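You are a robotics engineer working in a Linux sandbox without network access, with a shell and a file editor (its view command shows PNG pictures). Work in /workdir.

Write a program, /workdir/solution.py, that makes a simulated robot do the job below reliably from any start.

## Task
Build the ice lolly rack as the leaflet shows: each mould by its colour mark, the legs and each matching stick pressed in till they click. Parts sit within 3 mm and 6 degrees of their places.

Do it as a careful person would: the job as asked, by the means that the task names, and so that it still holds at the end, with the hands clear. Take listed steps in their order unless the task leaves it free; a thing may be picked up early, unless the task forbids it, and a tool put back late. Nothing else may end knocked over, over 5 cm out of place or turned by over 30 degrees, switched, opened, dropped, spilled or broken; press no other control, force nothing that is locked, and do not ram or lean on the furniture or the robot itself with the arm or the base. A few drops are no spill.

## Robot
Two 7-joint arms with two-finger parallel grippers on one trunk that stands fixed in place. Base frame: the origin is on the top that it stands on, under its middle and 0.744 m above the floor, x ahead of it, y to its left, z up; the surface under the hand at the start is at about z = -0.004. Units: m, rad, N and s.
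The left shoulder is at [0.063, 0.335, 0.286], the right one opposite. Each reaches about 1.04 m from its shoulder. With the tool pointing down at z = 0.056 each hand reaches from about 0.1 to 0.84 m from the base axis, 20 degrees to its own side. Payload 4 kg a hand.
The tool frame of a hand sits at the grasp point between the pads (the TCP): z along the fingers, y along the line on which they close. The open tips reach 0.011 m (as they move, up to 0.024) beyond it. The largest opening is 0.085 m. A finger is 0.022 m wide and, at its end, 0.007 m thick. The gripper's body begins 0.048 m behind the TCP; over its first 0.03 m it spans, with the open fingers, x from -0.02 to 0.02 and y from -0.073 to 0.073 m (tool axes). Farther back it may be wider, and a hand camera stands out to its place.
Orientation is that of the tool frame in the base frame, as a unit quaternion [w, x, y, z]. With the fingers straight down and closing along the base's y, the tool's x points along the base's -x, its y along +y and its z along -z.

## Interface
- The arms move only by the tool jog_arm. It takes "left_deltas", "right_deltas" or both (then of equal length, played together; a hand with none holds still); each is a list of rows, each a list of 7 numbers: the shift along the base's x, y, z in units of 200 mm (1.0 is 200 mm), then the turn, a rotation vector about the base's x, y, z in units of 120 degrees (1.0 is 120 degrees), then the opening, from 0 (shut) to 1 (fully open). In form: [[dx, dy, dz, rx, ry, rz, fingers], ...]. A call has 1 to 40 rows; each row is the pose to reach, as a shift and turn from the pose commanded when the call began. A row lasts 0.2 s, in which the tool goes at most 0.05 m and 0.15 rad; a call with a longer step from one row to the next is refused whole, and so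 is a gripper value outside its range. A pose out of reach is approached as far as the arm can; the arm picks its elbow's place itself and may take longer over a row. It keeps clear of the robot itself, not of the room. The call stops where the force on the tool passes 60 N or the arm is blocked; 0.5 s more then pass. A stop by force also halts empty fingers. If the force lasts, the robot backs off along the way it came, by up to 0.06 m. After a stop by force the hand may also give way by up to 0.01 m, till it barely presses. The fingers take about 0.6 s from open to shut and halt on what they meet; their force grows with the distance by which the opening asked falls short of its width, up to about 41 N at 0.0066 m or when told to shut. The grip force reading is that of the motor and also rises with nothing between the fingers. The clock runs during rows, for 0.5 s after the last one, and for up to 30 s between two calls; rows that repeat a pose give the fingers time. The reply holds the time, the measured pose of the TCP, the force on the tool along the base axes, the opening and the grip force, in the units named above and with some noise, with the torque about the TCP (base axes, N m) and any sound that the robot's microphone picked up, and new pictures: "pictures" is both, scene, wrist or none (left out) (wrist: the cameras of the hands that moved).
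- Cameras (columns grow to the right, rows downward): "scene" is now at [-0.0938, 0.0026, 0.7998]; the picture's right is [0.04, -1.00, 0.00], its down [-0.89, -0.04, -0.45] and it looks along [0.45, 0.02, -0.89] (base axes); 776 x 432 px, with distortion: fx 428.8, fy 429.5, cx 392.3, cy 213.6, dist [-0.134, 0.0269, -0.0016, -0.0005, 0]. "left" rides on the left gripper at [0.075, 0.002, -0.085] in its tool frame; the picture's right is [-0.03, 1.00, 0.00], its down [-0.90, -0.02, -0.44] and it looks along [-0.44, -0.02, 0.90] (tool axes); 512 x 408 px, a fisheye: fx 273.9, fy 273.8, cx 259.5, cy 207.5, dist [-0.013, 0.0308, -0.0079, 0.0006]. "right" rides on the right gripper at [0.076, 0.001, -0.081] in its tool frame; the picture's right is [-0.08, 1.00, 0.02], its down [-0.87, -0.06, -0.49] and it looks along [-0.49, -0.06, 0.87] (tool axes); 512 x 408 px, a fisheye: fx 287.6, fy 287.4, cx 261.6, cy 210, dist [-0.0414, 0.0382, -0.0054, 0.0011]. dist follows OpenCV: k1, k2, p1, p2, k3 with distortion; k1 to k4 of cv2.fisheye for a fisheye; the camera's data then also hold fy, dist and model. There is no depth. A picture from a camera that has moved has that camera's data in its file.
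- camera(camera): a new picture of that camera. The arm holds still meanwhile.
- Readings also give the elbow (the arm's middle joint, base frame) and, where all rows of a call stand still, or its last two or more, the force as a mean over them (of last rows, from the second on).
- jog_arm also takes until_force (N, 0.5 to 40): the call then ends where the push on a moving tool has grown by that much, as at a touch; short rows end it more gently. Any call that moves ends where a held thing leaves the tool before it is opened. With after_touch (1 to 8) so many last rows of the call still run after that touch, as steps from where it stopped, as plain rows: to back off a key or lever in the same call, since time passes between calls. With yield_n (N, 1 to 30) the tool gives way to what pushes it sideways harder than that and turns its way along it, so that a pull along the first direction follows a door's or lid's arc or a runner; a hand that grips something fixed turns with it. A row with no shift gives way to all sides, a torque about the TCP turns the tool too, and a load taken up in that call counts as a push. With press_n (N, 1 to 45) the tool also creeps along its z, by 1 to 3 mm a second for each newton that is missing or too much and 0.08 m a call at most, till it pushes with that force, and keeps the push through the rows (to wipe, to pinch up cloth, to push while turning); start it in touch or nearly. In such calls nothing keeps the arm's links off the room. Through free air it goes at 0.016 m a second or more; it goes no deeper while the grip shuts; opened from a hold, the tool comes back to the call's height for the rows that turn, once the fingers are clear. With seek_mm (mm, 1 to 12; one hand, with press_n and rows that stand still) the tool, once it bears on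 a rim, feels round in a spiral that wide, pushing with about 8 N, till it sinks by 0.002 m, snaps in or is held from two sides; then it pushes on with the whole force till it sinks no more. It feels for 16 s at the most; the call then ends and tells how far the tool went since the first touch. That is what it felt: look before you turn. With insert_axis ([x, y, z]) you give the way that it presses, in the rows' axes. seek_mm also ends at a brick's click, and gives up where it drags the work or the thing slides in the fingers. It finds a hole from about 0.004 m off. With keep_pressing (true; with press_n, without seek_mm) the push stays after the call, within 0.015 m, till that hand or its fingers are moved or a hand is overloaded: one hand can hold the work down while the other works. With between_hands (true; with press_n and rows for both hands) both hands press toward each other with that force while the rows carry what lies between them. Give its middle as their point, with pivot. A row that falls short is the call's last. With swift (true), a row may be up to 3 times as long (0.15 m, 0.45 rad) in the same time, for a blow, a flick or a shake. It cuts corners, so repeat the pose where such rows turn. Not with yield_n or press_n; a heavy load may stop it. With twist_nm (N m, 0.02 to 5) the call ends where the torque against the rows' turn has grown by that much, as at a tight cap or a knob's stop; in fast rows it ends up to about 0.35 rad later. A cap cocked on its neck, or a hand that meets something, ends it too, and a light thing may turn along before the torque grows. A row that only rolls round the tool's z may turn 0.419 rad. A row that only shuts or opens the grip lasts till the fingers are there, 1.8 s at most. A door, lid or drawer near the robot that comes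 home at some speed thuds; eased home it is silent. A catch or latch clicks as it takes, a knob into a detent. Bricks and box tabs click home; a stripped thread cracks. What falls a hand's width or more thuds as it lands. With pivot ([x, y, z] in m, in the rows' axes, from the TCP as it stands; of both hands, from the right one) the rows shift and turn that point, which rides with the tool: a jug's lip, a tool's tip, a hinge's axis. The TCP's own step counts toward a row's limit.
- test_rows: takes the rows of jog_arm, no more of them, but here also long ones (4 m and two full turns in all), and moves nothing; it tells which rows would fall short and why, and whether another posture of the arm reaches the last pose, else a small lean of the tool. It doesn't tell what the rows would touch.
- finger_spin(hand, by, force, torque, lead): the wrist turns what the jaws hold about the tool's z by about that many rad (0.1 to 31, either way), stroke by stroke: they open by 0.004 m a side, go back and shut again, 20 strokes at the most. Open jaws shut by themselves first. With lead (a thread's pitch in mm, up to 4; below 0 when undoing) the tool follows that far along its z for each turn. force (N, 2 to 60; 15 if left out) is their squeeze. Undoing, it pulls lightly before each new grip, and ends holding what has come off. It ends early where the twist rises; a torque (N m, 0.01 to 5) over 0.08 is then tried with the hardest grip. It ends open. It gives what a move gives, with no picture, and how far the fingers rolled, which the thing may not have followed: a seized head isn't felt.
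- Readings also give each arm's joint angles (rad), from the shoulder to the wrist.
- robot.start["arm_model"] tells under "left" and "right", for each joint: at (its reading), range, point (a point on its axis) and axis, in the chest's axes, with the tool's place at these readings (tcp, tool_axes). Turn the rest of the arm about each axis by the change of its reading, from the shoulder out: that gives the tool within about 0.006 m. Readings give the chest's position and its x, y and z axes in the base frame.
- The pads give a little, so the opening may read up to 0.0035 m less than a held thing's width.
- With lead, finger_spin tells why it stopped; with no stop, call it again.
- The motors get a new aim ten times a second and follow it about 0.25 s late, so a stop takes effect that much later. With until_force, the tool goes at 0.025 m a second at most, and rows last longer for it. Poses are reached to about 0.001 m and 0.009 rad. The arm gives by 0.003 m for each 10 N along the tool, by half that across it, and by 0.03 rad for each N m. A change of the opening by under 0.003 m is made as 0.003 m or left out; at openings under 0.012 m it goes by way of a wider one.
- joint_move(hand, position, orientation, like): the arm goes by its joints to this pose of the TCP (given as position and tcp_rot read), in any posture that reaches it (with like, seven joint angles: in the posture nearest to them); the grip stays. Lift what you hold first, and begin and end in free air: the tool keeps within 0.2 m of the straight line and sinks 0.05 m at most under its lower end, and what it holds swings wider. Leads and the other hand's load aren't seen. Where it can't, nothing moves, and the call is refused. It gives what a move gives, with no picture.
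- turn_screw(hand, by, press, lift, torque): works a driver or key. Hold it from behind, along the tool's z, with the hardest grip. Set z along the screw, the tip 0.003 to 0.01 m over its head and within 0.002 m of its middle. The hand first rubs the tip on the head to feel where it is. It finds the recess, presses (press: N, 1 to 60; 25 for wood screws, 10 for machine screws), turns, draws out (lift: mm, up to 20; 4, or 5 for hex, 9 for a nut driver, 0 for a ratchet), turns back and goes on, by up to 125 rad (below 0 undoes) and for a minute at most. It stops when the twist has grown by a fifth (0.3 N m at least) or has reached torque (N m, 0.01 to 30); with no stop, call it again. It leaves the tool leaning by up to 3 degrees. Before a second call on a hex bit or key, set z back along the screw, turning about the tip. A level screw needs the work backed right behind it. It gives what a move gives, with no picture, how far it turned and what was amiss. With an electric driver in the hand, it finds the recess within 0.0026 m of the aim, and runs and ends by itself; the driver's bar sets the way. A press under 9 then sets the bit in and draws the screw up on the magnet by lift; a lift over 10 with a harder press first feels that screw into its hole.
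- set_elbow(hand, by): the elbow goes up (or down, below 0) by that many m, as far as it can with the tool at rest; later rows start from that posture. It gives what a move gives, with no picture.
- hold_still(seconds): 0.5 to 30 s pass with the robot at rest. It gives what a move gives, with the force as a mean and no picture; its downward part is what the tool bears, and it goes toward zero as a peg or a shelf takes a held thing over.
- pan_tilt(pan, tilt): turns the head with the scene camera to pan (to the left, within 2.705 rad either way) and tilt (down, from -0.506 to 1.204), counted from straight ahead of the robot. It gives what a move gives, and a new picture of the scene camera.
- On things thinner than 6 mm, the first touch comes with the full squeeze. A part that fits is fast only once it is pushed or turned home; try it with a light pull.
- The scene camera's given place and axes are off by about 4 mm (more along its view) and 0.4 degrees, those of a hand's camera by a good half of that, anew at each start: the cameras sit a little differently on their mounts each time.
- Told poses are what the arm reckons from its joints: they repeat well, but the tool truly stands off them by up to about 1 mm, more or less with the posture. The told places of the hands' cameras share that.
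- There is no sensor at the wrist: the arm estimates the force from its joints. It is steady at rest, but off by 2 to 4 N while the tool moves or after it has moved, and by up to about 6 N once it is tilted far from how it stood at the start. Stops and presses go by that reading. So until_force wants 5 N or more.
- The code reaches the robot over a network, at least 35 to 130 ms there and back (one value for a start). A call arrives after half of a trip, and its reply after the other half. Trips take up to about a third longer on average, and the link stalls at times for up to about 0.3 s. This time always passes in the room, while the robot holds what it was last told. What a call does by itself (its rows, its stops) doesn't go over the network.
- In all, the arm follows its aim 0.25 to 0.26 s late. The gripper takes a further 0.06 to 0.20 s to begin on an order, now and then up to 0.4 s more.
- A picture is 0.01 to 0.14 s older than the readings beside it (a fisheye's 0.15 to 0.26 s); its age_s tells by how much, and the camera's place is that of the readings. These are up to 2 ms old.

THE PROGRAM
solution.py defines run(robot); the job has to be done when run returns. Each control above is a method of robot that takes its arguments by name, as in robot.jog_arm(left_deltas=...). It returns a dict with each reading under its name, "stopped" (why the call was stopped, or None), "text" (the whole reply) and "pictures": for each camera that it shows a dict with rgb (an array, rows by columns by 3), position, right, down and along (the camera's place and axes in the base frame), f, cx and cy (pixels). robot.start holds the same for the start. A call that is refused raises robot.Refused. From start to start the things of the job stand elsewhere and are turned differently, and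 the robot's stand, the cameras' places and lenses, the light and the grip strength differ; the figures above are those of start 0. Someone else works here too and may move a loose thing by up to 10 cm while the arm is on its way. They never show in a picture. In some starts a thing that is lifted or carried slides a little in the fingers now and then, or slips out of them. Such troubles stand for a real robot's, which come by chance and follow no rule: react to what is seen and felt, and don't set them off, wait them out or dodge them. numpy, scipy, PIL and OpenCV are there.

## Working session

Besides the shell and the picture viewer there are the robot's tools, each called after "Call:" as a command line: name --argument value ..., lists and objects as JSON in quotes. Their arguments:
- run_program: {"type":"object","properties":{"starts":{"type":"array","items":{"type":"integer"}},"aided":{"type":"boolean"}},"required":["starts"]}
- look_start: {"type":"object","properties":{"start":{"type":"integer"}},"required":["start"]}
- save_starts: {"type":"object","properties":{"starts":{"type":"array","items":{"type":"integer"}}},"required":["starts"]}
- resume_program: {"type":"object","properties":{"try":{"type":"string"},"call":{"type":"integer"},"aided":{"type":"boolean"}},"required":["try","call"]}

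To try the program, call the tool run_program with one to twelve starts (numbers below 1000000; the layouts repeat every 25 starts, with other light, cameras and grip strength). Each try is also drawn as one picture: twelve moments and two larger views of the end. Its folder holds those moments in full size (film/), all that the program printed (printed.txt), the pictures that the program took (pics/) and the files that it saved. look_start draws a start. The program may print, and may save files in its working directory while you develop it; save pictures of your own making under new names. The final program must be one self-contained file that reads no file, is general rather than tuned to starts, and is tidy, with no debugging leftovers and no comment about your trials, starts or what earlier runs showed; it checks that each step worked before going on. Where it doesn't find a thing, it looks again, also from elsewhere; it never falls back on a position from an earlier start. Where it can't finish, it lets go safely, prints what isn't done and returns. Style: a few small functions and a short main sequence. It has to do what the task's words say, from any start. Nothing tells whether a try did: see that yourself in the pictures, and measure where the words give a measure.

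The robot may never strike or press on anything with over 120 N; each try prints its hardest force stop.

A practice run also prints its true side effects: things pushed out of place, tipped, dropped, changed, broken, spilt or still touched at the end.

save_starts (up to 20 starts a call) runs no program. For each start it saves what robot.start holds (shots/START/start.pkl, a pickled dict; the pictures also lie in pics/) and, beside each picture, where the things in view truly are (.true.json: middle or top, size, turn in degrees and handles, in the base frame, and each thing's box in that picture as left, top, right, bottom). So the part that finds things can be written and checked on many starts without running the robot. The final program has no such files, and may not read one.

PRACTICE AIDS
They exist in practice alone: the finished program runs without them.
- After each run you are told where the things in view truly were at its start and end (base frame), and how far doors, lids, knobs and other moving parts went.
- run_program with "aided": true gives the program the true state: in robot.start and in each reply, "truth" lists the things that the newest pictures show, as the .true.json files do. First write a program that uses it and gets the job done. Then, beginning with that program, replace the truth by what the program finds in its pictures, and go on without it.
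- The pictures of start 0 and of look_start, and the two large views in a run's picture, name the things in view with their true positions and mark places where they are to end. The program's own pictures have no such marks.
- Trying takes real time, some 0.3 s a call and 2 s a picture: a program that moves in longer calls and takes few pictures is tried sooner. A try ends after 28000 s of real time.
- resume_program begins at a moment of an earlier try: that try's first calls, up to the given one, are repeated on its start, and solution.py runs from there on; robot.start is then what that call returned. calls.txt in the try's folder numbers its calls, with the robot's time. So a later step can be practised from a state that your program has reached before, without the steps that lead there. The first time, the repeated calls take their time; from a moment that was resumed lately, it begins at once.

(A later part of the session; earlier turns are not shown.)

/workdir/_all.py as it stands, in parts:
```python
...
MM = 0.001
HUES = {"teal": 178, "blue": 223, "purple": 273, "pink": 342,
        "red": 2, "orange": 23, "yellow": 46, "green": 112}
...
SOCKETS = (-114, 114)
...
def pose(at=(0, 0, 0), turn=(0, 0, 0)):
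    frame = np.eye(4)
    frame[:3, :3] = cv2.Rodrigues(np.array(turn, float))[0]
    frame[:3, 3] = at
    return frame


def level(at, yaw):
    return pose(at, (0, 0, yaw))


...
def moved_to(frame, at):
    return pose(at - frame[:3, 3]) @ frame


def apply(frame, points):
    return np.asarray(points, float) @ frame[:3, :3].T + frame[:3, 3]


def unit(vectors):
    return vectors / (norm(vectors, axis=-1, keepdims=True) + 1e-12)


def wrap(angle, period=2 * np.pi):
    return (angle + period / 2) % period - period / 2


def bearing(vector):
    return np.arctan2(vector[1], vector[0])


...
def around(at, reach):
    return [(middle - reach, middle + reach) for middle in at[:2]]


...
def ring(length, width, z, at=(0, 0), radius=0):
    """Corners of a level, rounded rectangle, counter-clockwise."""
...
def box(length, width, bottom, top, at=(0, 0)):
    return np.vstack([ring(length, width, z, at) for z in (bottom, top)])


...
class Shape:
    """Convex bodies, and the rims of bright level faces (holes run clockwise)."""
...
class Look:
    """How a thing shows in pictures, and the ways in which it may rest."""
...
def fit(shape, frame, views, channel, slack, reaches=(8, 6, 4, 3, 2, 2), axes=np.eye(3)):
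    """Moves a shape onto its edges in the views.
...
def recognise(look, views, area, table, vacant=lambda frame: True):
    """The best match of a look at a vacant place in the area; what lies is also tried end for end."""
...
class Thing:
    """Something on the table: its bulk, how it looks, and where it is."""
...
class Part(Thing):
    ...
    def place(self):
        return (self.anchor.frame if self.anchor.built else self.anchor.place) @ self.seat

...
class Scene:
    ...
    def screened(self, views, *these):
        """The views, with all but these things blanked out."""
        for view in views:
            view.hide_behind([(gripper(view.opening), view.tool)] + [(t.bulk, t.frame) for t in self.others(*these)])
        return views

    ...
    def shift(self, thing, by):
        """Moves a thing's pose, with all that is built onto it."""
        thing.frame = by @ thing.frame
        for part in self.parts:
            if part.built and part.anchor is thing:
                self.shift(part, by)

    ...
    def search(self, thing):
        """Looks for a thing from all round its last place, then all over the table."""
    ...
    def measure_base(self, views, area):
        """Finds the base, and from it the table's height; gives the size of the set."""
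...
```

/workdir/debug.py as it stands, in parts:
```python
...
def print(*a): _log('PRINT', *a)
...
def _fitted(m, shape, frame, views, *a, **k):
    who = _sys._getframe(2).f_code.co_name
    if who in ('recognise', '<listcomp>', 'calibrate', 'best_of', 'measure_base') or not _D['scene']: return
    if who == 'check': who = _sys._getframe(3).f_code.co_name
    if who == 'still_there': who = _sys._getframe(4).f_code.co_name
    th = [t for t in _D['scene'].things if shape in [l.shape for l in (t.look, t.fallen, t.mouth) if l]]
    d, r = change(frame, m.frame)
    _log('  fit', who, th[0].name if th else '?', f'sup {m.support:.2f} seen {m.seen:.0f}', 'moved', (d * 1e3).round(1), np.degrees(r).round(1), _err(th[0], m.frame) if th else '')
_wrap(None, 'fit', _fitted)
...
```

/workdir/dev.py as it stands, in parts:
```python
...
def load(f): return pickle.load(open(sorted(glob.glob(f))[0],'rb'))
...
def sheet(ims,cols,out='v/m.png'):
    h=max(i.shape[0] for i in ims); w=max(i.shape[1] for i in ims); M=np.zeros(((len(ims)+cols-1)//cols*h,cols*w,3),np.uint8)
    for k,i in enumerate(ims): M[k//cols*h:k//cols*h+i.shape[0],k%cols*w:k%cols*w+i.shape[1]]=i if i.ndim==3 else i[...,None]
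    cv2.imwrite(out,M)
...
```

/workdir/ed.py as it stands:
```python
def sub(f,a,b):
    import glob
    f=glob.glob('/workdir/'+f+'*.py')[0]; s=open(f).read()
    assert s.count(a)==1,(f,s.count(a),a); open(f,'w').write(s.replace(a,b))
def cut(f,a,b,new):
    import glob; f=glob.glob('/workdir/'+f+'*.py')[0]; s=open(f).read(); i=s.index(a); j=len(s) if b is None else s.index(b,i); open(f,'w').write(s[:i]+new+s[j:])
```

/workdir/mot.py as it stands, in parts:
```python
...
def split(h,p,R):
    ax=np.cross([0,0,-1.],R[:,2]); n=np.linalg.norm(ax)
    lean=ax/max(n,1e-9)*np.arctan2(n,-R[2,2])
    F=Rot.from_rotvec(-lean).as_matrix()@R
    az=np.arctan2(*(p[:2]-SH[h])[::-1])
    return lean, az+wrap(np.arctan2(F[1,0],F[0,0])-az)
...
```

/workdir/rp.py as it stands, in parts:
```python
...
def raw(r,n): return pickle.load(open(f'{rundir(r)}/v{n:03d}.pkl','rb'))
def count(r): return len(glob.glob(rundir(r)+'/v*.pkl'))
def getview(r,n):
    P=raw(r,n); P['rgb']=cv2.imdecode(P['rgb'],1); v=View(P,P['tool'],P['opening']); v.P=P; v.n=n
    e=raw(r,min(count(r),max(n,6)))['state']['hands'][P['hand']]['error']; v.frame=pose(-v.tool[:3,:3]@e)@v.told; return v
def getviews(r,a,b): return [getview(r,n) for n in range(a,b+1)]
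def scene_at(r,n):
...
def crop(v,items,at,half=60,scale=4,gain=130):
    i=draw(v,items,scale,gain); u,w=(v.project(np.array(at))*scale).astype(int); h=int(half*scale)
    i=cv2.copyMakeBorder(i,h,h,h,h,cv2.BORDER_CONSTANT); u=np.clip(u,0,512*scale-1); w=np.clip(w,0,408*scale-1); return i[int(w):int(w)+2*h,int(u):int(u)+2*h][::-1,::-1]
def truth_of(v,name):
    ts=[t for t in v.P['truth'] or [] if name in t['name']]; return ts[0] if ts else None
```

View /workdir/v/a.png

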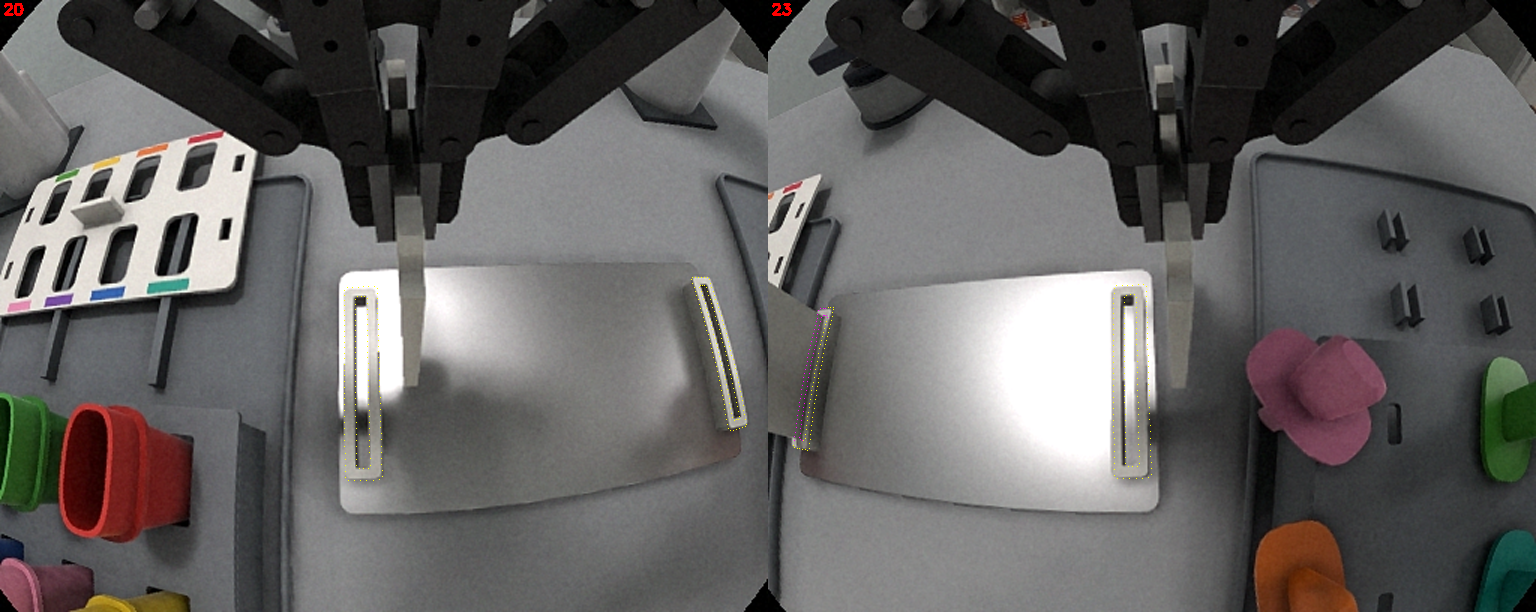

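View /workdir/v/m.png

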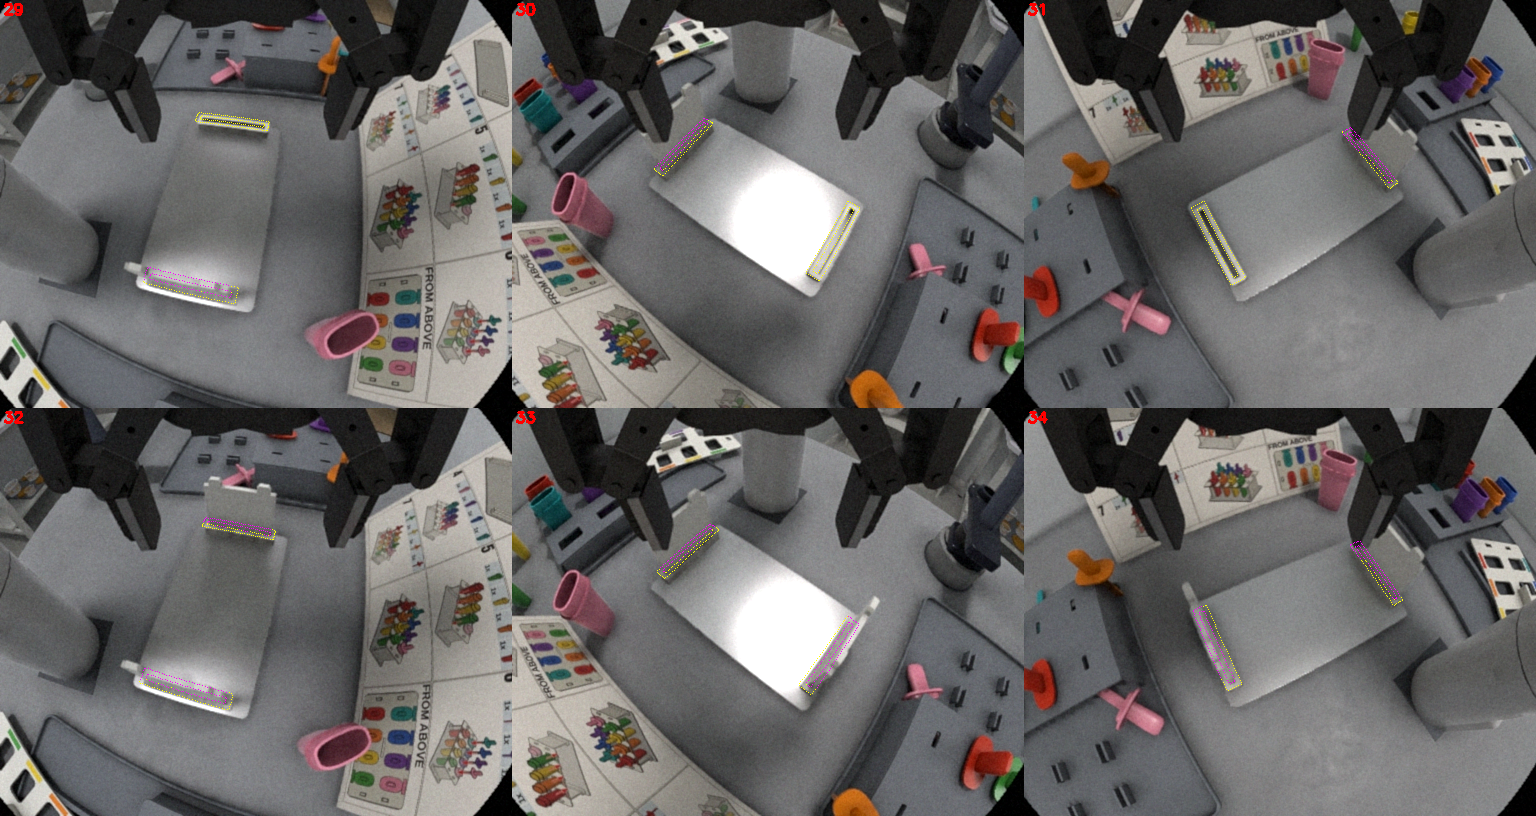

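```bash
cd /workdir
cat dev.py | head -40; grep -n "view\|fit\|BUILD\|FIND_RACK\|LINE_UP" runs/026_start213/log.txt | sed -n 18,60p | cut -c1-110; python -c "
from rp import *
print(truth_of(getview('026_start213',32),'leg'))"
```

```text
import glob,pickle,sys,time,os
src=''.join(open(f).read()+'\n\n' for f in sorted(glob.glob('/workdir/p[0-9]_*.py')))
if open('/workdir/_all.py').read()!=src: open('/workdir/_all.tmp%d'%os.getpid(),'w').write(src); os.replace('/workdir/_all.tmp%d'%os.getpid(),'/workdir/_all.py')
from _all import *
np.set_printoptions(suppress=True,precision=4,linewidth=200)
def load(f): return pickle.load(open(sorted(glob.glob(f))[0],'rb'))
def told(P):
    T=np.eye(4); T[:3,:3]=Rotation.from_matrix(np.column_stack([P['right'],P['down'],P['along']])).as_matrix(); T[:3,3]=P['position']; return T
def tool(P):
    T=np.eye(4); T[:3,3],T[:3,:3]=P['tool']; return T
def draw(view,items,scale=2,gain=130):
    i=cv2.resize(np.clip(view.rgb*gain,0,255).astype(np.uint8)[...,::-1],None,fx=scale,fy=scale,interpolation=cv2.INTER_CUBIC).copy()
    for shape,frame in items:
        p=apply(frame,shape.outline(apply(inv(frame),view.frame[:3,3]))[0]); uv=view.project(p); ok=view.sees(p,uv)
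        for (u,v),k in zip((uv+0.5)*scale-0.5,ok):
            if abs(u)<5000 and abs(v)<5000: cv2.circle(i,(int(round(u)),int(round(v))),1 if scale>1.5 else 0,(0,255,255) if k else (255,0,255),-1)
    return i
def sheet(ims,cols,out='v/m.png'):
    h=max(i.shape[0] for i in ims); w=max(i.shape[1] for i in ims); M=np.zeros(((len(ims)+cols-1)//cols*h,cols*w,3),np.uint8)
    for k,i in enumerate(ims): M[k//cols*h:k//cols*h+i.shape[0],k%cols*w:k%cols*w+i.shape[1]]=i if i.ndim==3 else i[...,None]
    cv2.imwrite(out,M)
def label(i,t): i=np.ascontiguousarray(i); cv2.putText(i,str(t),(3,14),0,0.5,(0,0,255),2); return i
GOOD=[s for s in range(100,125) if s not in (114,117,122)]
69:[80 164] BUILD_IN leg
72:[87 178]   view 18 right (188.2,83.8,216.3 yaw 100.1 tilt 180.0)
74:[93 186]   view 19 right (188.2,84.3,216.2 yaw -174.0 tilt 179.8)
75:[93 186]   fit inspect leg sup 0.74 seen 92 moved [-0.6 -0.8 -3.5] [ 0.   0.  -0.8] err [-0.4 -0.6 -1.9] dy
81:[100 204] LINE_UP right
83:[106 216]   view 20 right (220.6,-325.7,137.4 yaw -5.0 tilt 160.6)
84:[106 216]   fit line_up base sup 0.73 seen 302 moved [-0.4 -0.9  0. ] [ 0.   0.  -0.3] 
104:[125 252]   view 21 right (302.4,-400.5,216.2 yaw -89.4 tilt 179.8)
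106:[131 262]   view 22 right (301.7,-400.5,215.9 yaw -3.7 tilt 179.7)
107:[131 262]   fit inspect green mould sup 0.82 seen 48 moved [ 1.  -0.9 -1.9] [ 0. -0.  1.] err [ 0.   0.6 -
118:[149 300]   view 23 right (423.0,-613.4,216.1 yaw -130.3 tilt 179.9)
120:[155 309]   view 24 right (453.6,-577.7,215.8 yaw -15.9 tilt 179.7)
122:[161 319]   view 25 right (453.0,-508.5,236.1 yaw 98.7 tilt 179.8)
128:[162 329] BUILD_IN leg
130:[168 340]   view 26 left (200.2,136.1,216.1 yaw 13.3 tilt 179.7)
131:[173 347]   view 27 left (200.3,136.0,216.1 yaw -72.8 tilt 179.7)
132:[173 347]   fit inspect leg sup 0.83 seen 92 moved [ 0.6 -0.4  1. ] [ 0.   0.  -0.1] err [0.3 0.3 2.5] dya
138:[180 364] LINE_UP left
139:[183 370]   view 28 left (237.9,-97.8,136.4 yaw -5.5 tilt 170.2)
140:[183 370]   fit line_up base sup 0.33 seen 212 moved [-0.7 -0.3  0. ] [0.  0.  0.1] 
141:[183 370] FIND_RACK
142:[188 380]   view 29 right (291.6,-289.2,216.7 yaw -84.2 tilt 179.8)
143:[193 387]   view 30 right (302.0,-206.4,215.8 yaw 30.0 tilt 179.9)
144:[198 395]   view 31 right (233.7,-172.5,216.5 yaw 144.7 tilt 179.8)
145:[198 395]   fit find_rack base sup 0.44 seen 206 moved [-0.2 -1.1  0. ] [ 0.   0.  -0.2] 
164:[216 431] BUILD_IN plate
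165:[216 431] FIND_RACK
166:[221 448]   view 32 right (292.4,-290.9,216.2 yaw -80.7 tilt 179.9)
167:[226 456]   view 33 right (299.6,-203.7,216.3 yaw 34.1 tilt 179.9)
168:[231 464]   view 34 right (234.8,-173.9,216.0 yaw 148.7 tilt 179.7)
169:[231 464]   fit find_rack base sup 0.29 seen 171 moved [-0.6 -4.2  0. ] [0.  0.  0.2] err [-1.5 -3.6  1. ]
170:[231 464]   fit find_rack base sup 0.21 seen 175 moved [-5.4 -1.4  0. ] [ 0.   0.  -1.4] err [ 54.6 -83.1 
173:[238 478]   view 35 right (49.8,-576.1,216.4 yaw -124.6 tilt 180.0)
174:[243 486]   view 36 right (49.7,-576.1,217.0 yaw 149.3 tilt 180.0)
175:[243 486]   fit inspect plate sup 0.76 seen 728 moved [-0.7 -0.5  1.7] [ 0.  -0.9 -0.3] err [-0.8 -0.6 -1.
181:[250 505] LINE_UP right
183:[256 518]   view 37 right (282.4,-295.6,175.6 yaw -5.0 tilt 179.7)
184:[256 518]   fit line_up plate sup 0.82 seen 393 moved [0.3 0.5 2. ] [-0.  -0.1  0. ] err [-0.   0.8  0.7] 
185:[256 518]   fit line_up base sup 0.00 seen 0 moved [0. 0. 0.] [0. 0. 0.] err [ 60.  -81.8   8.3] dyaw 1.2 
{'name': 'rack leg', 'centre': [0.263, -0.123, 0.056], 'size': [0.006, 0.091, 0.1], 'yaw': 84.0, 'tilt': 0, 'foot_top_z': [0.006, 0.106]}
```

```bash
cd /workdir && cat > t32.py <<'E'
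from rp import *
import re
cases=[]
for d in sorted(glob.glob('runs/02[56]_*')):
    r=d.split('/')[-1]; L=open(d+'/log.txt').read().split('\n'); last=0; done=set()
    for l in L:
        m=re.search(r'view (\d+)',l)
        if m: last=int(m.group(1))
        m=re.search(r'fit (line_up|find_rack) base',l)
        if m and last not in done:
            done.add(last); ns=[last] if m.group(1)=='line_up' else [last-2,last-1,last]
            sc=scene_at(r,ns[0]); first=scene_at(r,18)
            if sc.plate in [h.part for h in sc.hands] and all(l.built for l in sc.legs): continue
            T=None
            for n in list(range(ns[0],min(last+8,count(r)+1))):
                tr=raw(r,n)['truth'] or []
                b=[t for t in tr if 'base' in t['name']]
                F=first.base.frame
                if b: T=level([*b[0]['centre'][:2],F[2,3]],bearing(F[:,0])+wrap(np.radians(b[0]['yaw'])-bearing(F[:,0]),np.pi/2)); how='base'
                ls=[(l,t) for l in first.legs for t in tr if 'leg' in t['name'] and norm(np.array(t['centre'][:2])-l.place[:2,3])<0.012 and t['tilt']<3 and abs(t['foot_top_z'][0]-first.table-0.006)<0.005]
                if len(ls)==2:
                    a,b=[np.array(t['centre'])*np.sign(l.seat[0,3]) for l,t in ls]
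                    T=level([*np.mean([t['centre'][:2] for l,t in ls],0),F[2,3]],bearing(a+b)); how='legs'
                elif ls and T is None:
                    l,t=ls[0]; T=level([*t['centre'][:2],l.place[2,3]],bearing(l.place[:,0])+wrap(np.radians(t['yaw'])-bearing(l.place[:,0]),np.pi/2))@inv(l.seat); how='leg'
                if T is not None: break
            if T is None: print(r,ns,'no truth'); continue
            cases.append((r,ns,T,how+('*' if n>last else '')))
            e=inv(T)@first.base.frame
            print(r,ns,cases[-1][3],sum(l.built for l in sc.legs),'survey err',(e[:2,3]*1e3).round(1),round(np.degrees(bearing(e[:,0])),1))
pickle.dump(cases,open('basecases.pkl','wb'))
E
python t32.py
```

```text
025_start114 [20] leg* 0 survey err [ 0.7 -0.2] 0.1
025_start114 [26] leg 1 survey err [ 0.7 -0.2] 0.1
025_start114 [27, 28, 29] legs 2 survey err [ 0.4 -0.5] -0.1
025_start200 [25] leg* 0 survey err [0.4 0. ] -0.1
025_start200 [35] leg 1 survey err [0.4 0. ] -0.1
025_start201 [20] base 0 survey err [-0.   0.5] 0.3
025_start201 [23] base 1 survey err [-0.6 -0.3] 0.3
025_start201 [24, 25, 26] legs 2 survey err [-0.4 -1. ] -0.2
025_start206 [25] leg* 0 survey err [-0.6  1.6] -0.1
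025_start206 [28] leg 1 survey err [-0.6  1.6] -0.1
025_start206 [34, 35, 36] legs 2 survey err [-0.4  1.4] -0.2
025_start207 [20] leg* 0 survey err [0.3 0.6] 0.6
025_start207 [26] base 1 survey err [-0.  -0.1] 0.6
025_start207 [32, 33, 34] legs 2 survey err [-0.  -0.6] -0.0
025_start208 [20] leg* 0 survey err [1.1 1.4] -0.1
025_start208 [26] leg 1 survey err [1.1 1.4] -0.1
025_start208 [27, 28, 29] legs 2 survey err [0.4 1.5] -0.1
025_start215 [20] leg* 0 survey err [ 0.5 -0.5] 0.7
025_start215 [37] leg 1 survey err [ 0.5 -0.5] 0.7
025_start217 [20] leg* 0 survey err [0.1 0.9] -0.0
025_start217 [23] leg 1 survey err [0.1 0.9] -0.0
025_start217 [24, 25, 26] legs 2 survey err [0.5 0.8] -0.1
025_start219 [31] leg* 0 survey err [1.  0.8] -0.2
025_start219 [37] base 1 survey err [0.8 0.5] -0.2
025_start219 [38, 39, 40] legs 2 survey err [0.8 0.5] -0.3
025_start220 [20] leg* 0 survey err [0.8 1. ] -0.0
025_start220 [23] leg 1 survey err [0.8 1. ] -0.0
025_start220 [24, 25, 26] legs 2 survey err [0.8 1. ] 0.0
025_start222 [25] leg* 0 survey err [-0.2 -1.9] -0.1
025_start222 [28] leg 1 survey err [-0.2 -1.9] -0.1
025_start222 [29, 30, 31] legs 2 survey err [-0.4 -1.1] 0.2
025_start224 [28] leg* 0 survey err [-0.3 -1.9] -0.4
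025_start224 [34] no truth
025_start224 [35, 36, 37] no truth
026_start202 [20] leg* 0 survey err [0.1 1.2] 0.4
026_start202 [23] leg 1 survey err [0.1 1.2] 0.4
026_start202 [24, 25, 26] legs 2 survey err [0.1 0.8] 0.6
026_start203 [20] leg* 0 survey err [-0.8 -1.3] -0.1
026_start203 [23] leg 1 survey err [-0.8 -1.3] -0.1
026_start203 [24, 25, 26] legs 2 survey err [-0.4 -1.3] -0.1
026_start204 [20] leg* 0 survey err [0.  0.7] -0.4
026_start204 [23] leg 1 survey err [0.  0.7] -0.4
026_start204 [34, 35, 36] legs 2 survey err [-0.4  1.6] 0.1
026_start205 [20] leg* 0 survey err [-0.2  0. ] -0.4
026_start205 [23] leg 1 survey err [-0.2  0. ] -0.4
026_start205 [29, 30, 31] legs 2 survey err [-0.3  0.1] -0.4
026_start209 [20] base 0 survey err [-0.7 -0.5] -0.2
026_start209 [23] leg 1 survey err [-0.5 -2.1] 0.8
026_start209 [34, 35, 36] legs 2 survey err [-0.2 -0.5] 0.1
026_start210 [20] leg* 0 survey err [-0.2 -0.5] -0.1
026_start210 [23] leg 1 survey err [-0.2 -0.5] -0.1
026_start210 [24, 25, 26] legs 2 survey err [-0.6 -0.8] 0.1
026_start211 [20] base 0 survey err [ 0.5 -0.8] 0.1
026_start211 [23] leg 1 survey err [ 0.4 -0.2] 0.1
026_start212 [20] leg* 0 survey err [-1.2 -1.2] 0.3
026_start212 [23] leg 1 survey err [-1.2 -1.2] 0.3
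026_start212 [24, 25, 26] legs 2 survey err [-0.3 -0.7] 0.0
026_start213 [20] leg* 0 survey err [ 2.5 -0.5] -0.2
026_start213 [28] leg 1 survey err [ 2.5 -0.5] -0.2
026_start213 [29, 30, 31] leg 1 survey err [ 2.5 -0.5] -0.2
026_start213 [32, 33, 34] legs 2 survey err [2. 1.] 0.5
026_start219 [25] leg* 0 survey err [0.8 1.2] -0.3
026_start219 [28] base 1 survey err [0.8 0.4] -0.3
026_start219 [29] base 1 survey err [0.8 0.4] -0.3
026_start219 [30] leg 1 survey err [0.8 1.2] -0.3
026_start219 [31] leg 1 survey err [0.8 1.2] -0.3
026_start219 [32] leg 1 survey err [0.8 1.2] -0.3
026_start219 [33] leg 1 survey err [0.8 1.2] -0.3
026_start219 [34] base 1 survey err [0.8 0.4] -0.3
026_start219 [35] leg 1 survey err [0.8 1.2] -0.3
026_start219 [36] base 1 survey err [0.8 0.4] -0.3
026_start219 [37] base 1 survey err [0.8 0.4] -0.3
026_start220 [20] leg* 0 survey err [0.8 1.1] -0.0
026_start220 [28] leg 1 survey err [0.8 1.1] -0.0
026_start220 [29, 30, 31] leg 1 survey err [0.8 1.1] -0.0
026_start220 [32, 33, 34] legs 2 survey err [0.9 1.2] 0.0
026_start220 [37, 38, 39] legs 2 survey err [0.9 1.2] 0.0
026_start224 [20] leg* 0 survey err [-0.6  0.4] -0.4
026_start224 [23] leg 1 survey err [-0.6  0.4] -0.4
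026_start224 [24, 25, 26] legs 2 survey err [-0.5 -0.3] -0.1
```

```bash
cd /workdir && cat > e2.py <<'E'
from ed import sub
sub('p2_','''    if name == "white":
        return rgb.min(2)''','''    if name in ("white", "shiny"):
        return rgb.min(2)''')
sub('p2_','''    valid = inside - outside > (np.maximum(0.12, outside / 2) if channel in HUES else 0.06)
''','''    drop = inside - outside
    if channel == "shiny":      # in glare, either side may be the brighter one
        fall, drop = np.abs(fall), np.abs(drop)
    valid = drop > (np.maximum(0.12, outside / 2) if channel in HUES else 0.06)
''')
E
python e2.py; cat > t33.py <<'E'
from rp import *
cases=[c for c in pickle.load(open('basecases.pkl','rb')) if not (c[0]=='026_start219' and c[1][0]>28)]
TOPS=[ring(length, 6, z, (x, 0)) for length, z, x in ((7, 0, -41.5), (12, 12, -30), (44, 0, 0), (12, 12, 30), (7, 0, 41.5))]
def shapes(sc):
    s=sc.size; at=[(x,0) for x in SOCKETS]
    sock=[ring(18,104,0,a) for a in at]+[ring(6.6,92,0,a)[::-1] for a in at]
    out=[ring(256,132,-14,radius=6)]
    tops=[apply(moved_to(l.seat,l.seat[:3,3]/s/MM),t) for l in sc.legs if l.built for t in TOPS]
    return {'A sock white':(Shape(s,rims=sock),'white'),'B all white':(Shape(s,rims=sock+out+tops),'white'),'C all shiny':(Shape(s,rims=sock+out+tops),'shiny'),'D sock+out shiny':(Shape(s,rims=sock+out),'shiny'),'E out shiny':(Shape(s,rims=out),'shiny'),'F out white':(Shape(s,rims=out),'white'),'G out+tops white':(Shape(s,rims=out+tops),'white')}
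R={}
rng=np.random.default_rng(0)
for r,ns,T,how in cases:
    sc=scene_at(r,ns[0]); F0=scene_at(r,18).base.frame; sc.shift(sc.base,F0@inv(sc.base.frame))
    views=sc.screened([getview(r,n) for n in ns],sc.base)
    P=level(np.append(rng.uniform(-.004,.004,2),0),0)@T; far=level(np.append(unit(rng.normal(size=2))*rng.uniform(.015,.1),0),0)@T
    for k,(sh,ch) in shapes(sc).items():
        row=[]
        for F in (F0,P,far):
            m=fit(sh,F,views,ch,(0.003,0.003,0,0,0,0.03,0),(10,8,6,4,3,2,2) if sys.argv[1]=='wide' else (5,4,3,2,2)); e=inv(T)@m.frame
            row+=[e[0,3]*1e3,e[1,3]*1e3,np.degrees(bearing(e[:,0])),m.support]
        R.setdefault((k,len(ns)),[]).append(row)
for k in sorted(R,key=lambda k:k[::-1]):
    a=np.array(R[k]); f=lambda i:f"{np.sqrt((a[:,i]**2).mean()):.1f}/{np.abs(a[:,i]).max():.1f}"
    print(f"{k[0]:18s}",k[1],'x',f(0),'y',f(1),'yaw',f(2),f'sup {a[:,3].min():.2f} {np.median(a[:,3]):.2f} | pert x',f(4),'y',f(5),f'| far sup {np.median(a[:,11]):.2f} {a[:,11].max():.2f}')
E
(python t33.py wide > a.txt &  python t33.py narrow > b.txt; wait); cat a.txt; echo; cat b.txt
```

```text
A sock white       1 x 1.6/8.0 y 1.5/4.3 yaw 0.6/3.5 sup 0.26 0.61 | pert x 2.8/8.0 y 1.7/6.3 | far sup 0.16 0.73
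B all white        1 x 0.8/1.9 y 3.7/5.5 yaw 0.4/1.9 sup 0.35 0.54 | pert x 1.6/6.0 y 3.7/5.5 | far sup 0.13 0.52
C all shiny        1 x 0.9/2.0 y 3.6/5.6 yaw 0.6/1.9 sup 0.44 0.65 | pert x 1.1/4.4 y 3.4/5.6 | far sup 0.25 0.56
D sock+out shiny   1 x 0.9/2.0 y 3.6/5.6 yaw 0.6/1.9 sup 0.44 0.65 | pert x 1.1/4.4 y 3.4/5.6 | far sup 0.25 0.56
E out shiny        1 x 1.9/6.1 y 3.6/6.0 yaw 0.7/2.1 sup 0.29 0.58 | pert x 2.3/8.5 y 3.6/6.0 | far sup 0.24 0.58
F out white        1 x 2.1/6.1 y 3.5/5.4 yaw 0.8/2.6 sup 0.24 0.54 | pert x 2.3/6.5 y 3.5/5.4 | far sup 0.16 0.59
G out+tops white   1 x 2.1/6.1 y 3.5/5.4 yaw 0.8/2.6 sup 0.24 0.54 | pert x 2.3/6.5 y 3.5/5.4 | far sup 0.16 0.59
A sock white       3 x 2.7/5.9 y 0.9/2.2 yaw 0.3/0.8 sup 0.36 0.52 | pert x 2.4/5.9 y 0.9/2.2 | far sup 0.13 0.31
B all white        3 x 0.4/0.9 y 2.3/3.5 yaw 0.5/1.3 sup 0.28 0.44 | pert x 0.4/0.9 y 2.4/3.9 | far sup 0.12 0.22
C all shiny        3 x 0.4/0.8 y 2.4/5.1 yaw 0.3/0.8 sup 0.40 0.54 | pert x 0.6/2.0 y 2.4/5.1 | far sup 0.20 0.49
D sock+out shiny   3 x 0.6/1.3 y 2.7/4.7 yaw 0.6/1.5 sup 0.31 0.54 | pert x 0.6/1.3 y 2.7/4.7 | far sup 0.22 0.49
E out shiny        3 x 2.4/8.0 y 2.1/3.6 yaw 0.8/1.9 sup 0.27 0.44 | pert x 2.3/6.9 y 2.0/3.4 | far sup 0.17 0.53
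F out white        3 x 1.8/4.7 y 2.6/5.4 yaw 1.0/2.4 sup 0.15 0.37 | pert x 1.8/4.7 y 2.6/5.5 | far sup 0.14 0.30
G out+tops white   3 x 0.5/1.1 y 2.8/4.8 yaw 0.5/1.4 sup 0.26 0.44 | pert x 0.5/1.1 y 2.9/5.0 | far sup 0.11 0.27

A sock white       1 x 1.0/2.5 y 1.4/3.4 yaw 0.4/1.3 sup 0.33 0.61 | pert x 1.8/6.0 y 1.5/5.0 | far sup 0.17 0.70
B all white        1 x 0.8/1.9 y 3.1/5.4 yaw 0.5/2.0 sup 0.28 0.52 | pert x 1.5/6.0 y 3.3/5.3 | far sup 0.13 0.47
C all shiny        1 x 0.9/1.9 y 3.5/5.8 yaw 0.5/1.9 sup 0.42 0.63 | pert x 2.0/5.8 y 3.8/6.4 | far sup 0.24 0.50
D sock+out shiny   1 x 0.9/1.9 y 3.5/5.8 yaw 0.5/1.9 sup 0.42 0.63 | pert x 2.0/5.8 y 3.8/6.4 | far sup 0.23 0.50
E out shiny        1 x 1.0/3.0 y 3.2/5.4 yaw 0.9/2.4 sup 0.32 0.56 | pert x 1.8/6.4 y 3.7/5.7 | far sup 0.21 0.56
F out white        1 x 1.1/3.4 y 3.3/5.4 yaw 0.9/3.3 sup 0.28 0.51 | pert x 1.3/5.2 y 3.4/5.5 | far sup 0.11 0.54
G out+tops white   1 x 1.1/3.4 y 3.3/5.4 yaw 0.9/3.3 sup 0.28 0.51 | pert x 1.3/5.2 y 3.4/5.5 | far sup 0.11 0.54
A sock white       3 x 1.7/5.2 y 0.9/2.1 yaw 0.3/0.8 sup 0.34 0.53 | pert x 1.8/5.9 y 0.9/2.4 | far sup 0.13 0.26
B all white        3 x 0.5/0.9 y 2.3/4.2 yaw 0.4/1.3 sup 0.30 0.44 | pert x 0.4/0.9 y 2.9/5.1 | far sup 0.10 0.21
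C all shiny        3 x 0.4/0.8 y 2.7/5.1 yaw 0.4/1.0 sup 0.41 0.56 | pert x 1.2/5.2 y 3.0/5.2 | far sup 0.19 0.39
D sock+out shiny   3 x 0.6/1.7 y 2.8/5.2 yaw 0.5/1.5 sup 0.37 0.54 | pert x 1.3/5.3 y 3.0/5.2 | far sup 0.19 0.45
E out shiny        3 x 1.3/2.8 y 2.0/3.8 yaw 0.8/1.9 sup 0.25 0.45 | pert x 2.0/5.3 y 2.0/3.6 | far sup 0.13 0.41
F out white        3 x 1.5/3.3 y 2.4/4.9 yaw 1.0/2.3 sup 0.14 0.37 | pert x 1.5/3.3 y 2.7/5.5 | far sup 0.08 0.29
G out+tops white   3 x 0.5/1.1 y 2.5/4.4 yaw 0.5/1.4 sup 0.27 0.44 | pert x 0.5/1.1 y 3.2/5.4 | far sup 0.09 0.24
```

```bash
cd /workdir && python -c "
from rp import *
for r,n in (('025_start201',20),('026_start211',20),('026_start209',20),('026_start219',28)):
    t=truth_of(getview(r,n),'base'); sc=scene_at(r,n); print(t,sc.size,np.array(t['size'])/sc.size*1e3, sc.base.frame[2,3], sc.table)
cases=pickle.load(open('basecases.pkl','rb'))
ims=[]
for r,ns,T,how in cases:
    if (r,ns[0]) in (('026_start211',23),('026_start209',20),('026_start205',29)):
        sc=scene_at(r,ns[0]); v=getview(r,ns[-1]); at=[(x,0) for x in SOCKETS]
        sh=Shape(sc.size,rims=[ring(18,104,0,a) for a in at]+[ring(6.6,92,0,a)[::-1] for a in at]+[ring(256,132,-14,radius=6)])
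        e=min((-1,1),key=lambda e:norm(apply(T,(e*.114,0,0))-v.frame[:3,3]))
        ims.append(crop(v,[(sh,T)],apply(T,(e*.114*sc.size,0,0)),95,3))
sheet(ims,3)
"
```

```text
{'name': 'lolly rack base', 'centre': [0.354, 0.112, 0.008], 'size': [0.24, 0.131, 0.019], 'yaw': -58.0, 'tilt': 0, 'foot_top_z': [-0.002, 0.017]} 0.930394293689955 [257.9552 140.8005  20.4214] 0.01548205378271753 -0.0031258320910815696
{'name': 'lolly rack base', 'centre': [0.327, 0.122, 0.004], 'size': [0.246, 0.134, 0.019], 'yaw': -94.0, 'tilt': 0, 'foot_top_z': [-0.006, 0.013]} 0.9597344661627009 [256.3209 139.622   19.7971] 0.011447876111619638 -0.00774681321163438
{'name': 'lolly rack base', 'centre': [0.325, 0.114, 0.007], 'size': [0.269, 0.147, 0.021], 'yaw': -85.0, 'tilt': 0, 'foot_top_z': [-0.004, 0.017]} 1.0493994040432797 [256.3371 140.0801  20.0114] 0.01584578339819059 -0.005142204682675004
{'name': 'lolly rack base', 'centre': [0.362, 0.137, 0.003], 'size': [0.274, 0.15, 0.021], 'yaw': -2.0, 'tilt': 0, 'foot_top_z': [-0.008, 0.013]} 1.0715540350950128 [255.7034 139.9836  19.5977] 0.012299641434896985 -0.009131439267003274
```

View /workdir/v/m.png

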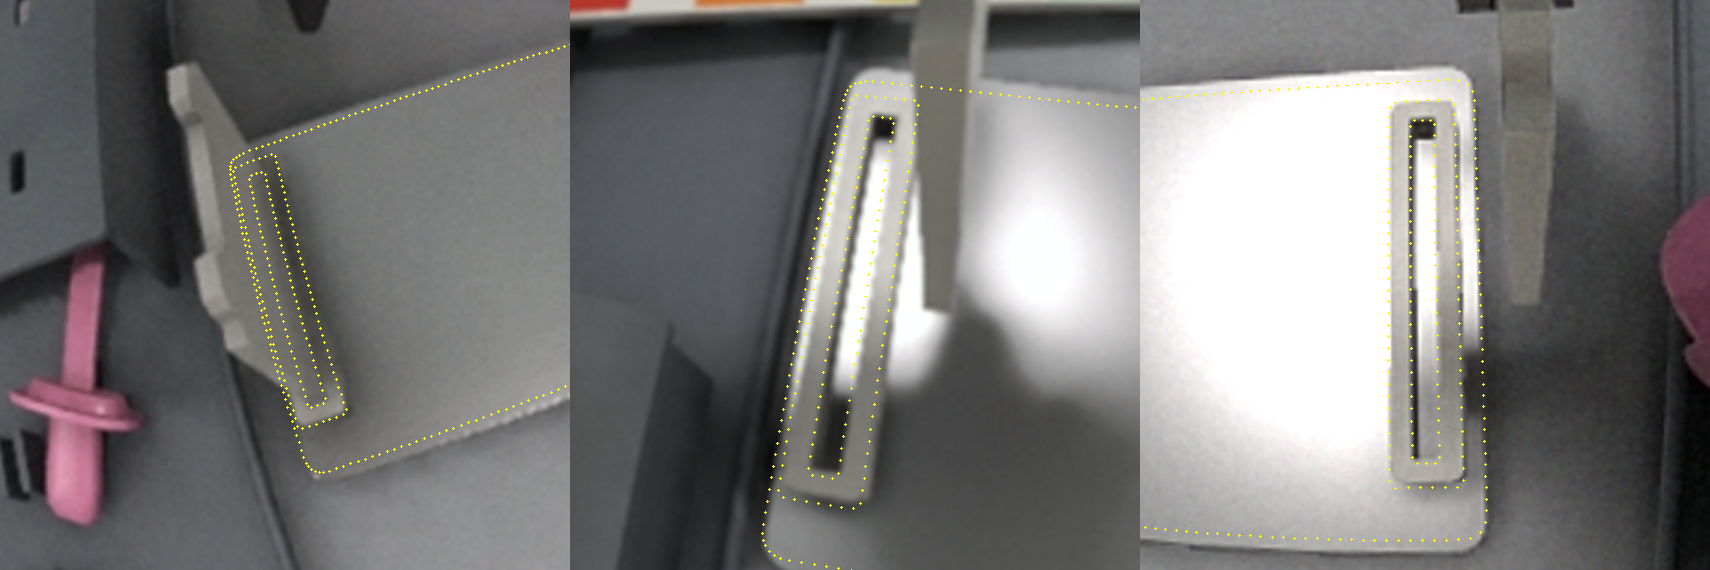

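```bash
cd /workdir && sed -i 's/ring(256,132,-14,radius=6)/ring(256,140,-14,radius=6)/; s/ring(18,104,0,a)/ring(18.3,102.6,0,a)/; s/ring(6.6,92,0,a)/ring(6.6,90.8,0,a)/' t33.py && (python t33.py wide > a.txt &  python t33.py narrow > b.txt; wait); cat a.txt; echo; cat b.txt
```

```text
A sock white       1 x 1.6/8.1 y 1.1/2.3 yaw 0.3/0.8 sup 0.44 0.61 | pert x 2.7/8.1 y 1.6/7.1 | far sup 0.17 0.74
B all white        1 x 0.8/1.9 y 1.1/2.4 yaw 0.4/1.0 sup 0.43 0.66 | pert x 1.9/7.5 y 1.1/2.4 | far sup 0.17 0.50
C all shiny        1 x 0.8/1.8 y 1.1/2.3 yaw 0.4/1.0 sup 0.57 0.84 | pert x 1.5/5.8 y 1.1/2.3 | far sup 0.26 0.76
D sock+out shiny   1 x 0.8/1.8 y 1.1/2.3 yaw 0.4/1.0 sup 0.57 0.84 | pert x 1.5/5.8 y 1.1/2.3 | far sup 0.26 0.76
E out shiny        1 x 1.7/5.7 y 1.1/2.4 yaw 0.4/1.3 sup 0.70 0.82 | pert x 2.2/8.6 y 1.1/2.4 | far sup 0.23 0.82
F out white        1 x 1.8/6.1 y 1.1/2.6 yaw 0.4/1.0 sup 0.45 0.68 | pert x 2.4/8.3 y 1.1/2.6 | far sup 0.18 0.79
G out+tops white   1 x 1.8/6.1 y 1.1/2.6 yaw 0.4/1.0 sup 0.45 0.68 | pert x 2.4/8.3 y 1.1/2.6 | far sup 0.18 0.79
A sock white       3 x 2.4/5.8 y 0.9/2.6 yaw 0.3/1.1 sup 0.35 0.53 | pert x 2.4/5.8 y 0.9/2.6 | far sup 0.14 0.33
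B all white        3 x 0.5/1.0 y 0.8/2.0 yaw 0.3/0.9 sup 0.44 0.66 | pert x 0.5/1.0 y 0.8/2.0 | far sup 0.12 0.23
C all shiny        3 x 0.4/1.0 y 0.8/1.9 yaw 0.3/0.9 sup 0.56 0.79 | pert x 0.4/1.0 y 0.8/1.9 | far sup 0.22 0.35
D sock+out shiny   3 x 0.5/1.3 y 0.8/2.0 yaw 0.3/0.9 sup 0.55 0.77 | pert x 0.5/1.3 y 0.8/2.0 | far sup 0.22 0.51
E out shiny        3 x 0.6/1.2 y 0.8/1.8 yaw 0.3/1.0 sup 0.54 0.75 | pert x 0.6/1.1 y 0.8/1.8 | far sup 0.16 0.55
F out white        3 x 0.5/1.2 y 0.8/1.9 yaw 0.3/1.0 sup 0.43 0.62 | pert x 0.5/1.2 y 0.8/1.9 | far sup 0.13 0.44
G out+tops white   3 x 0.5/1.0 y 0.8/1.9 yaw 0.3/1.0 sup 0.43 0.68 | pert x 0.5/1.0 y 0.8/1.9 | far sup 0.11 0.32

A sock white       1 x 1.0/2.5 y 1.1/2.3 yaw 0.3/0.8 sup 0.35 0.61 | pert x 1.8/6.0 y 1.4/5.5 | far sup 0.17 0.70
B all white        1 x 0.8/1.9 y 1.1/2.4 yaw 0.4/1.0 sup 0.47 0.66 | pert x 1.7/5.9 y 1.1/2.4 | far sup 0.13 0.50
C all shiny        1 x 0.8/1.8 y 1.1/2.3 yaw 0.4/1.0 sup 0.58 0.84 | pert x 1.8/5.7 y 1.1/2.3 | far sup 0.23 0.56
D sock+out shiny   1 x 0.8/1.8 y 1.1/2.3 yaw 0.4/1.0 sup 0.58 0.84 | pert x 1.8/5.7 y 1.1/2.3 | far sup 0.24 0.56
E out shiny        1 x 1.0/2.8 y 1.1/2.4 yaw 0.4/1.3 sup 0.62 0.83 | pert x 2.0/6.6 y 1.1/2.4 | far sup 0.21 0.81
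F out white        1 x 0.8/1.8 y 1.1/2.7 yaw 0.4/1.0 sup 0.39 0.68 | pert x 1.4/6.1 y 1.1/2.7 | far sup 0.13 0.79
G out+tops white   1 x 0.8/1.8 y 1.1/2.7 yaw 0.4/1.0 sup 0.39 0.68 | pert x 1.4/6.1 y 1.1/2.7 | far sup 0.13 0.79
A sock white       3 x 1.7/5.1 y 0.8/2.6 yaw 0.3/1.1 sup 0.34 0.53 | pert x 1.8/5.8 y 0.9/2.6 | far sup 0.13 0.27
B all white        3 x 0.5/1.0 y 0.8/2.0 yaw 0.3/0.9 sup 0.44 0.66 | pert x 0.5/1.0 y 0.8/2.0 | far sup 0.09 0.21
C all shiny        3 x 0.4/1.0 y 0.8/1.9 yaw 0.3/0.9 sup 0.55 0.79 | pert x 0.4/1.0 y 0.8/1.9 | far sup 0.20 0.34
D sock+out shiny   3 x 0.5/1.3 y 0.8/2.0 yaw 0.3/0.8 sup 0.55 0.77 | pert x 0.6/1.3 y 0.8/2.0 | far sup 0.19 0.34
E out shiny        3 x 0.6/1.2 y 0.8/1.8 yaw 0.3/1.0 sup 0.54 0.75 | pert x 0.6/1.1 y 0.8/1.8 | far sup 0.12 0.37
F out white        3 x 0.5/1.2 y 0.8/1.9 yaw 0.3/1.0 sup 0.43 0.62 | pert x 0.5/1.2 y 0.8/1.9 | far sup 0.08 0.35
G out+tops white   3 x 0.5/1.0 y 0.8/1.9 yaw 0.3/1.0 sup 0.43 0.68 | pert x 0.5/1.0 y 0.8/1.9 | far sup 0.09 0.31
```

```bash
cd /workdir && cat > e3.py <<'E'
from ed import sub
sub('p3_','''    rims = [ring(18, 104, 0, at) for at in sockets] + [ring(6.6, 92, 0, at)[::-1] for at in sockets]
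    bodies = [box(18, 104, -14, 0, at) for at in sockets] + [box(256, 132, -20, -14)]
    look = Look(Shape(scale, rims=rims), [pose((0, 0, 20 * scale * MM))], enough=0.4)
    return Thing("base", Shape(scale, bodies), look, built=True)''','''    rims = [ring(18.3, 102.6, 0, at) for at in sockets] + [ring(6.6, 90.8, 0, at)[::-1] for at in sockets]
    bodies = [box(18.3, 102.6, -14, 0, at) for at in sockets] + [box(256, 140, -20, -14)]
    look = Look(Shape(scale, rims=rims), [pose((0, 0, 20 * scale * MM))], enough=0.4)
    close = Look(Shape(scale, rims=rims + [ring(256, 140, -14, radius=6)]), look.rests, "shiny", enough=0.5)
    return Thing("base", Shape(scale, bodies), look, close=close, built=True)''')
sub('p3_','mouth: Look = None ','close: Look = None ')
sub('p5_','thing.mouth if','thing.close if')
sub('p5_','look = replace(top.look, rests','look = replace(top.close or top.look, rests')
E
python e3.py; sed -i 's/t\.mouth/t.close/' debug.py
cat > t34.py <<'E'
from rp import *
cases=[c for c in pickle.load(open('basecases.pkl','rb')) if len(c[1])==3][int(sys.argv[1])::2]
rng=np.random.default_rng(1)
for r,ns,T,how in cases:
    sc=scene_at(r,ns[0]); views=[getview(r,n) for n in ns]
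    at=T[:3,3]+np.append(unit(rng.normal(size=2))*0.08,0); top=sc.base
    look = replace(top.close or top.look, rests=[moved_to(top.frame, at * (0, 0, 1))], tilt=0)
    t=time.time(); m=recognise(look, sc.screened(views, *(thing for thing in sc.things if thing.built)), around(at, 0.13), 0); e=inv(T)@m.frame
    size=sc.size; z=sc.base.frame[2,3]
    s2=sc.measure_base(getviews(r,1,17),around(sc.middle,0.03)); e2=inv(T)@sc.base.frame
    lg=[t for n in ns for t in raw(r,n)['truth'] if 'leg' in t['name']]; pl=[t for n in range(1,17) for t in raw(r,n)['truth'] if 'plate' in t['name']][0]
    print(r,ns,f'{m.support:.2f}',(e[:3,3]*1e3).round(1),round(np.degrees(wrap(bearing(e[:,0]),np.pi)),1),f'| size {size:.4f} {s2:.4f} true {max(pl["size"])/.252:.4f} dz {(sc.base.frame[2,3]-z)*1e3:.1f}',(e2[:2,3]*1e3).round(1),flush=True)
E
(python t34.py 0 > a.txt &  python t34.py 1 > b.txt; wait); cat a.txt b.txt
```

```text
025_start114 [27, 28, 29] 0.49 [ 0.5 -0.6 -8.3] -0.2 | size 1.0264 1.0267 true 1.0278 dz -0.1 [ 0.4 -0.4]
025_start206 [34, 35, 36] 0.60 [-0.4 -1.3 -1.7] -0.1 | size 1.0650 1.0653 true 1.0635 dz -0.0 [-0.4  1.1]
025_start208 [27, 28, 29] 0.44 [ 1.2  2.2 -3. ] 0.8 | size 1.0470 1.0497 true 1.0516 dz -0.4 [0.5 1.4]
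025_start219 [38, 39, 40] 0.68 [ 0.8  0.8 -0.9] -0.6 | size 1.0688 1.0691 true 1.0714 dz -0.0 [0.8 0.8]
025_start222 [29, 30, 31] 0.55 [-14.   -1.    0.7] 0.4 | size 1.0598 1.0598 true 1.0595 dz 0.0 [-0.4 -0.9]
026_start203 [24, 25, 26] 0.63 [-0.7 -0.7  0. ] 0.1 | size 0.9970 0.9973 true 1.0000 dz 0.0 [-0.4 -1.1]
026_start205 [29, 30, 31] 0.68 [-0.3  0.1 -0.6] -0.2 | size 1.0756 1.0758 true 1.0754 dz 0.0 [-0.3 -0.1]
026_start210 [24, 25, 26] 0.67 [ 0.2 -0.  -0.2] 0.3 | size 0.9870 0.9870 true 0.9841 dz 0.0 [-0.5 -0.6]
026_start213 [29, 30, 31] 0.61 [ 1.3  0.6 -3.9] -0.2 | size 1.0046 1.0059 true 1.0119 dz -0.2 [ 2.5 -0.8]
026_start220 [29, 30, 31] 0.83 [ 0.2  0.9 -1. ] 0.1 | size 0.9626 0.9626 true 0.9603 dz -0.0 [0.8 0.8]
026_start220 [37, 38, 39] 0.70 [ 0.2  0.7 -1.5] -0.0 | size 0.9626 0.9626 true 0.9603 dz 8.4 [0.9 0.9]
025_start201 [24, 25, 26] 0.57 [-0.4  0.3 -0.4] 0.2 | size 0.9304 0.9306 true 0.9365 dz -0.0 [-0.4 -0.8]
025_start207 [32, 33, 34] 0.57 [ 5.3 -1.  -1.4] -0.4 | size 0.9210 0.9210 true 0.9246 dz 0.0 [-0.  -0.7]
025_start217 [24, 25, 26] 0.61 [-0.2 -0.2  0.9] 0.2 | size 1.0224 1.0225 true 1.0198 dz 0.1 [0.5 0.2]
025_start220 [24, 25, 26] 0.74 [ 0.2  0.4 -0.8] 0.1 | size 0.9613 0.9614 true 0.9603 dz -0.0 [0.8 0.8]
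026_start202 [24, 25, 26] 0.53 [ 4.   1.1 -2.1] 0.1 | size 0.9343 0.9340 true 0.9325 dz -0.1 [0.1 1. ]
026_start204 [34, 35, 36] 0.74 [-0.5  1.2  0. ] 0.3 | size 1.0157 1.0158 true 1.0159 dz 0.1 [-0.4  1.4]
026_start209 [34, 35, 36] 0.54 [11.5 -0.8 -1.8] 0.2 | size 1.0494 1.0496 true 1.0476 dz 0.0 [-0.2 -0.6]
026_start212 [24, 25, 26] 0.63 [-0.3 -0.4 -0.9] -0.0 | size 1.0100 1.0103 true 1.0119 dz -0.0 [-0.3 -0.7]
026_start213 [32, 33, 34] 0.60 [-0.5  1.7 -7.1] 0.2 | size 1.0046 1.0059 true 1.0119 dz -0.2 [1.9 0.7]
026_start220 [32, 33, 34] 0.68 [ 0.4  0.5 -1.8] -0.1 | size 0.9626 0.9626 true 0.9603 dz -0.0 [0.9 0.9]
026_start224 [24, 25, 26] 0.65 [-0.4  0.7  0.3] -0.3 | size 1.0609 1.0611 true 1.0595 dz 0.0 [-0.6  0.1]
```

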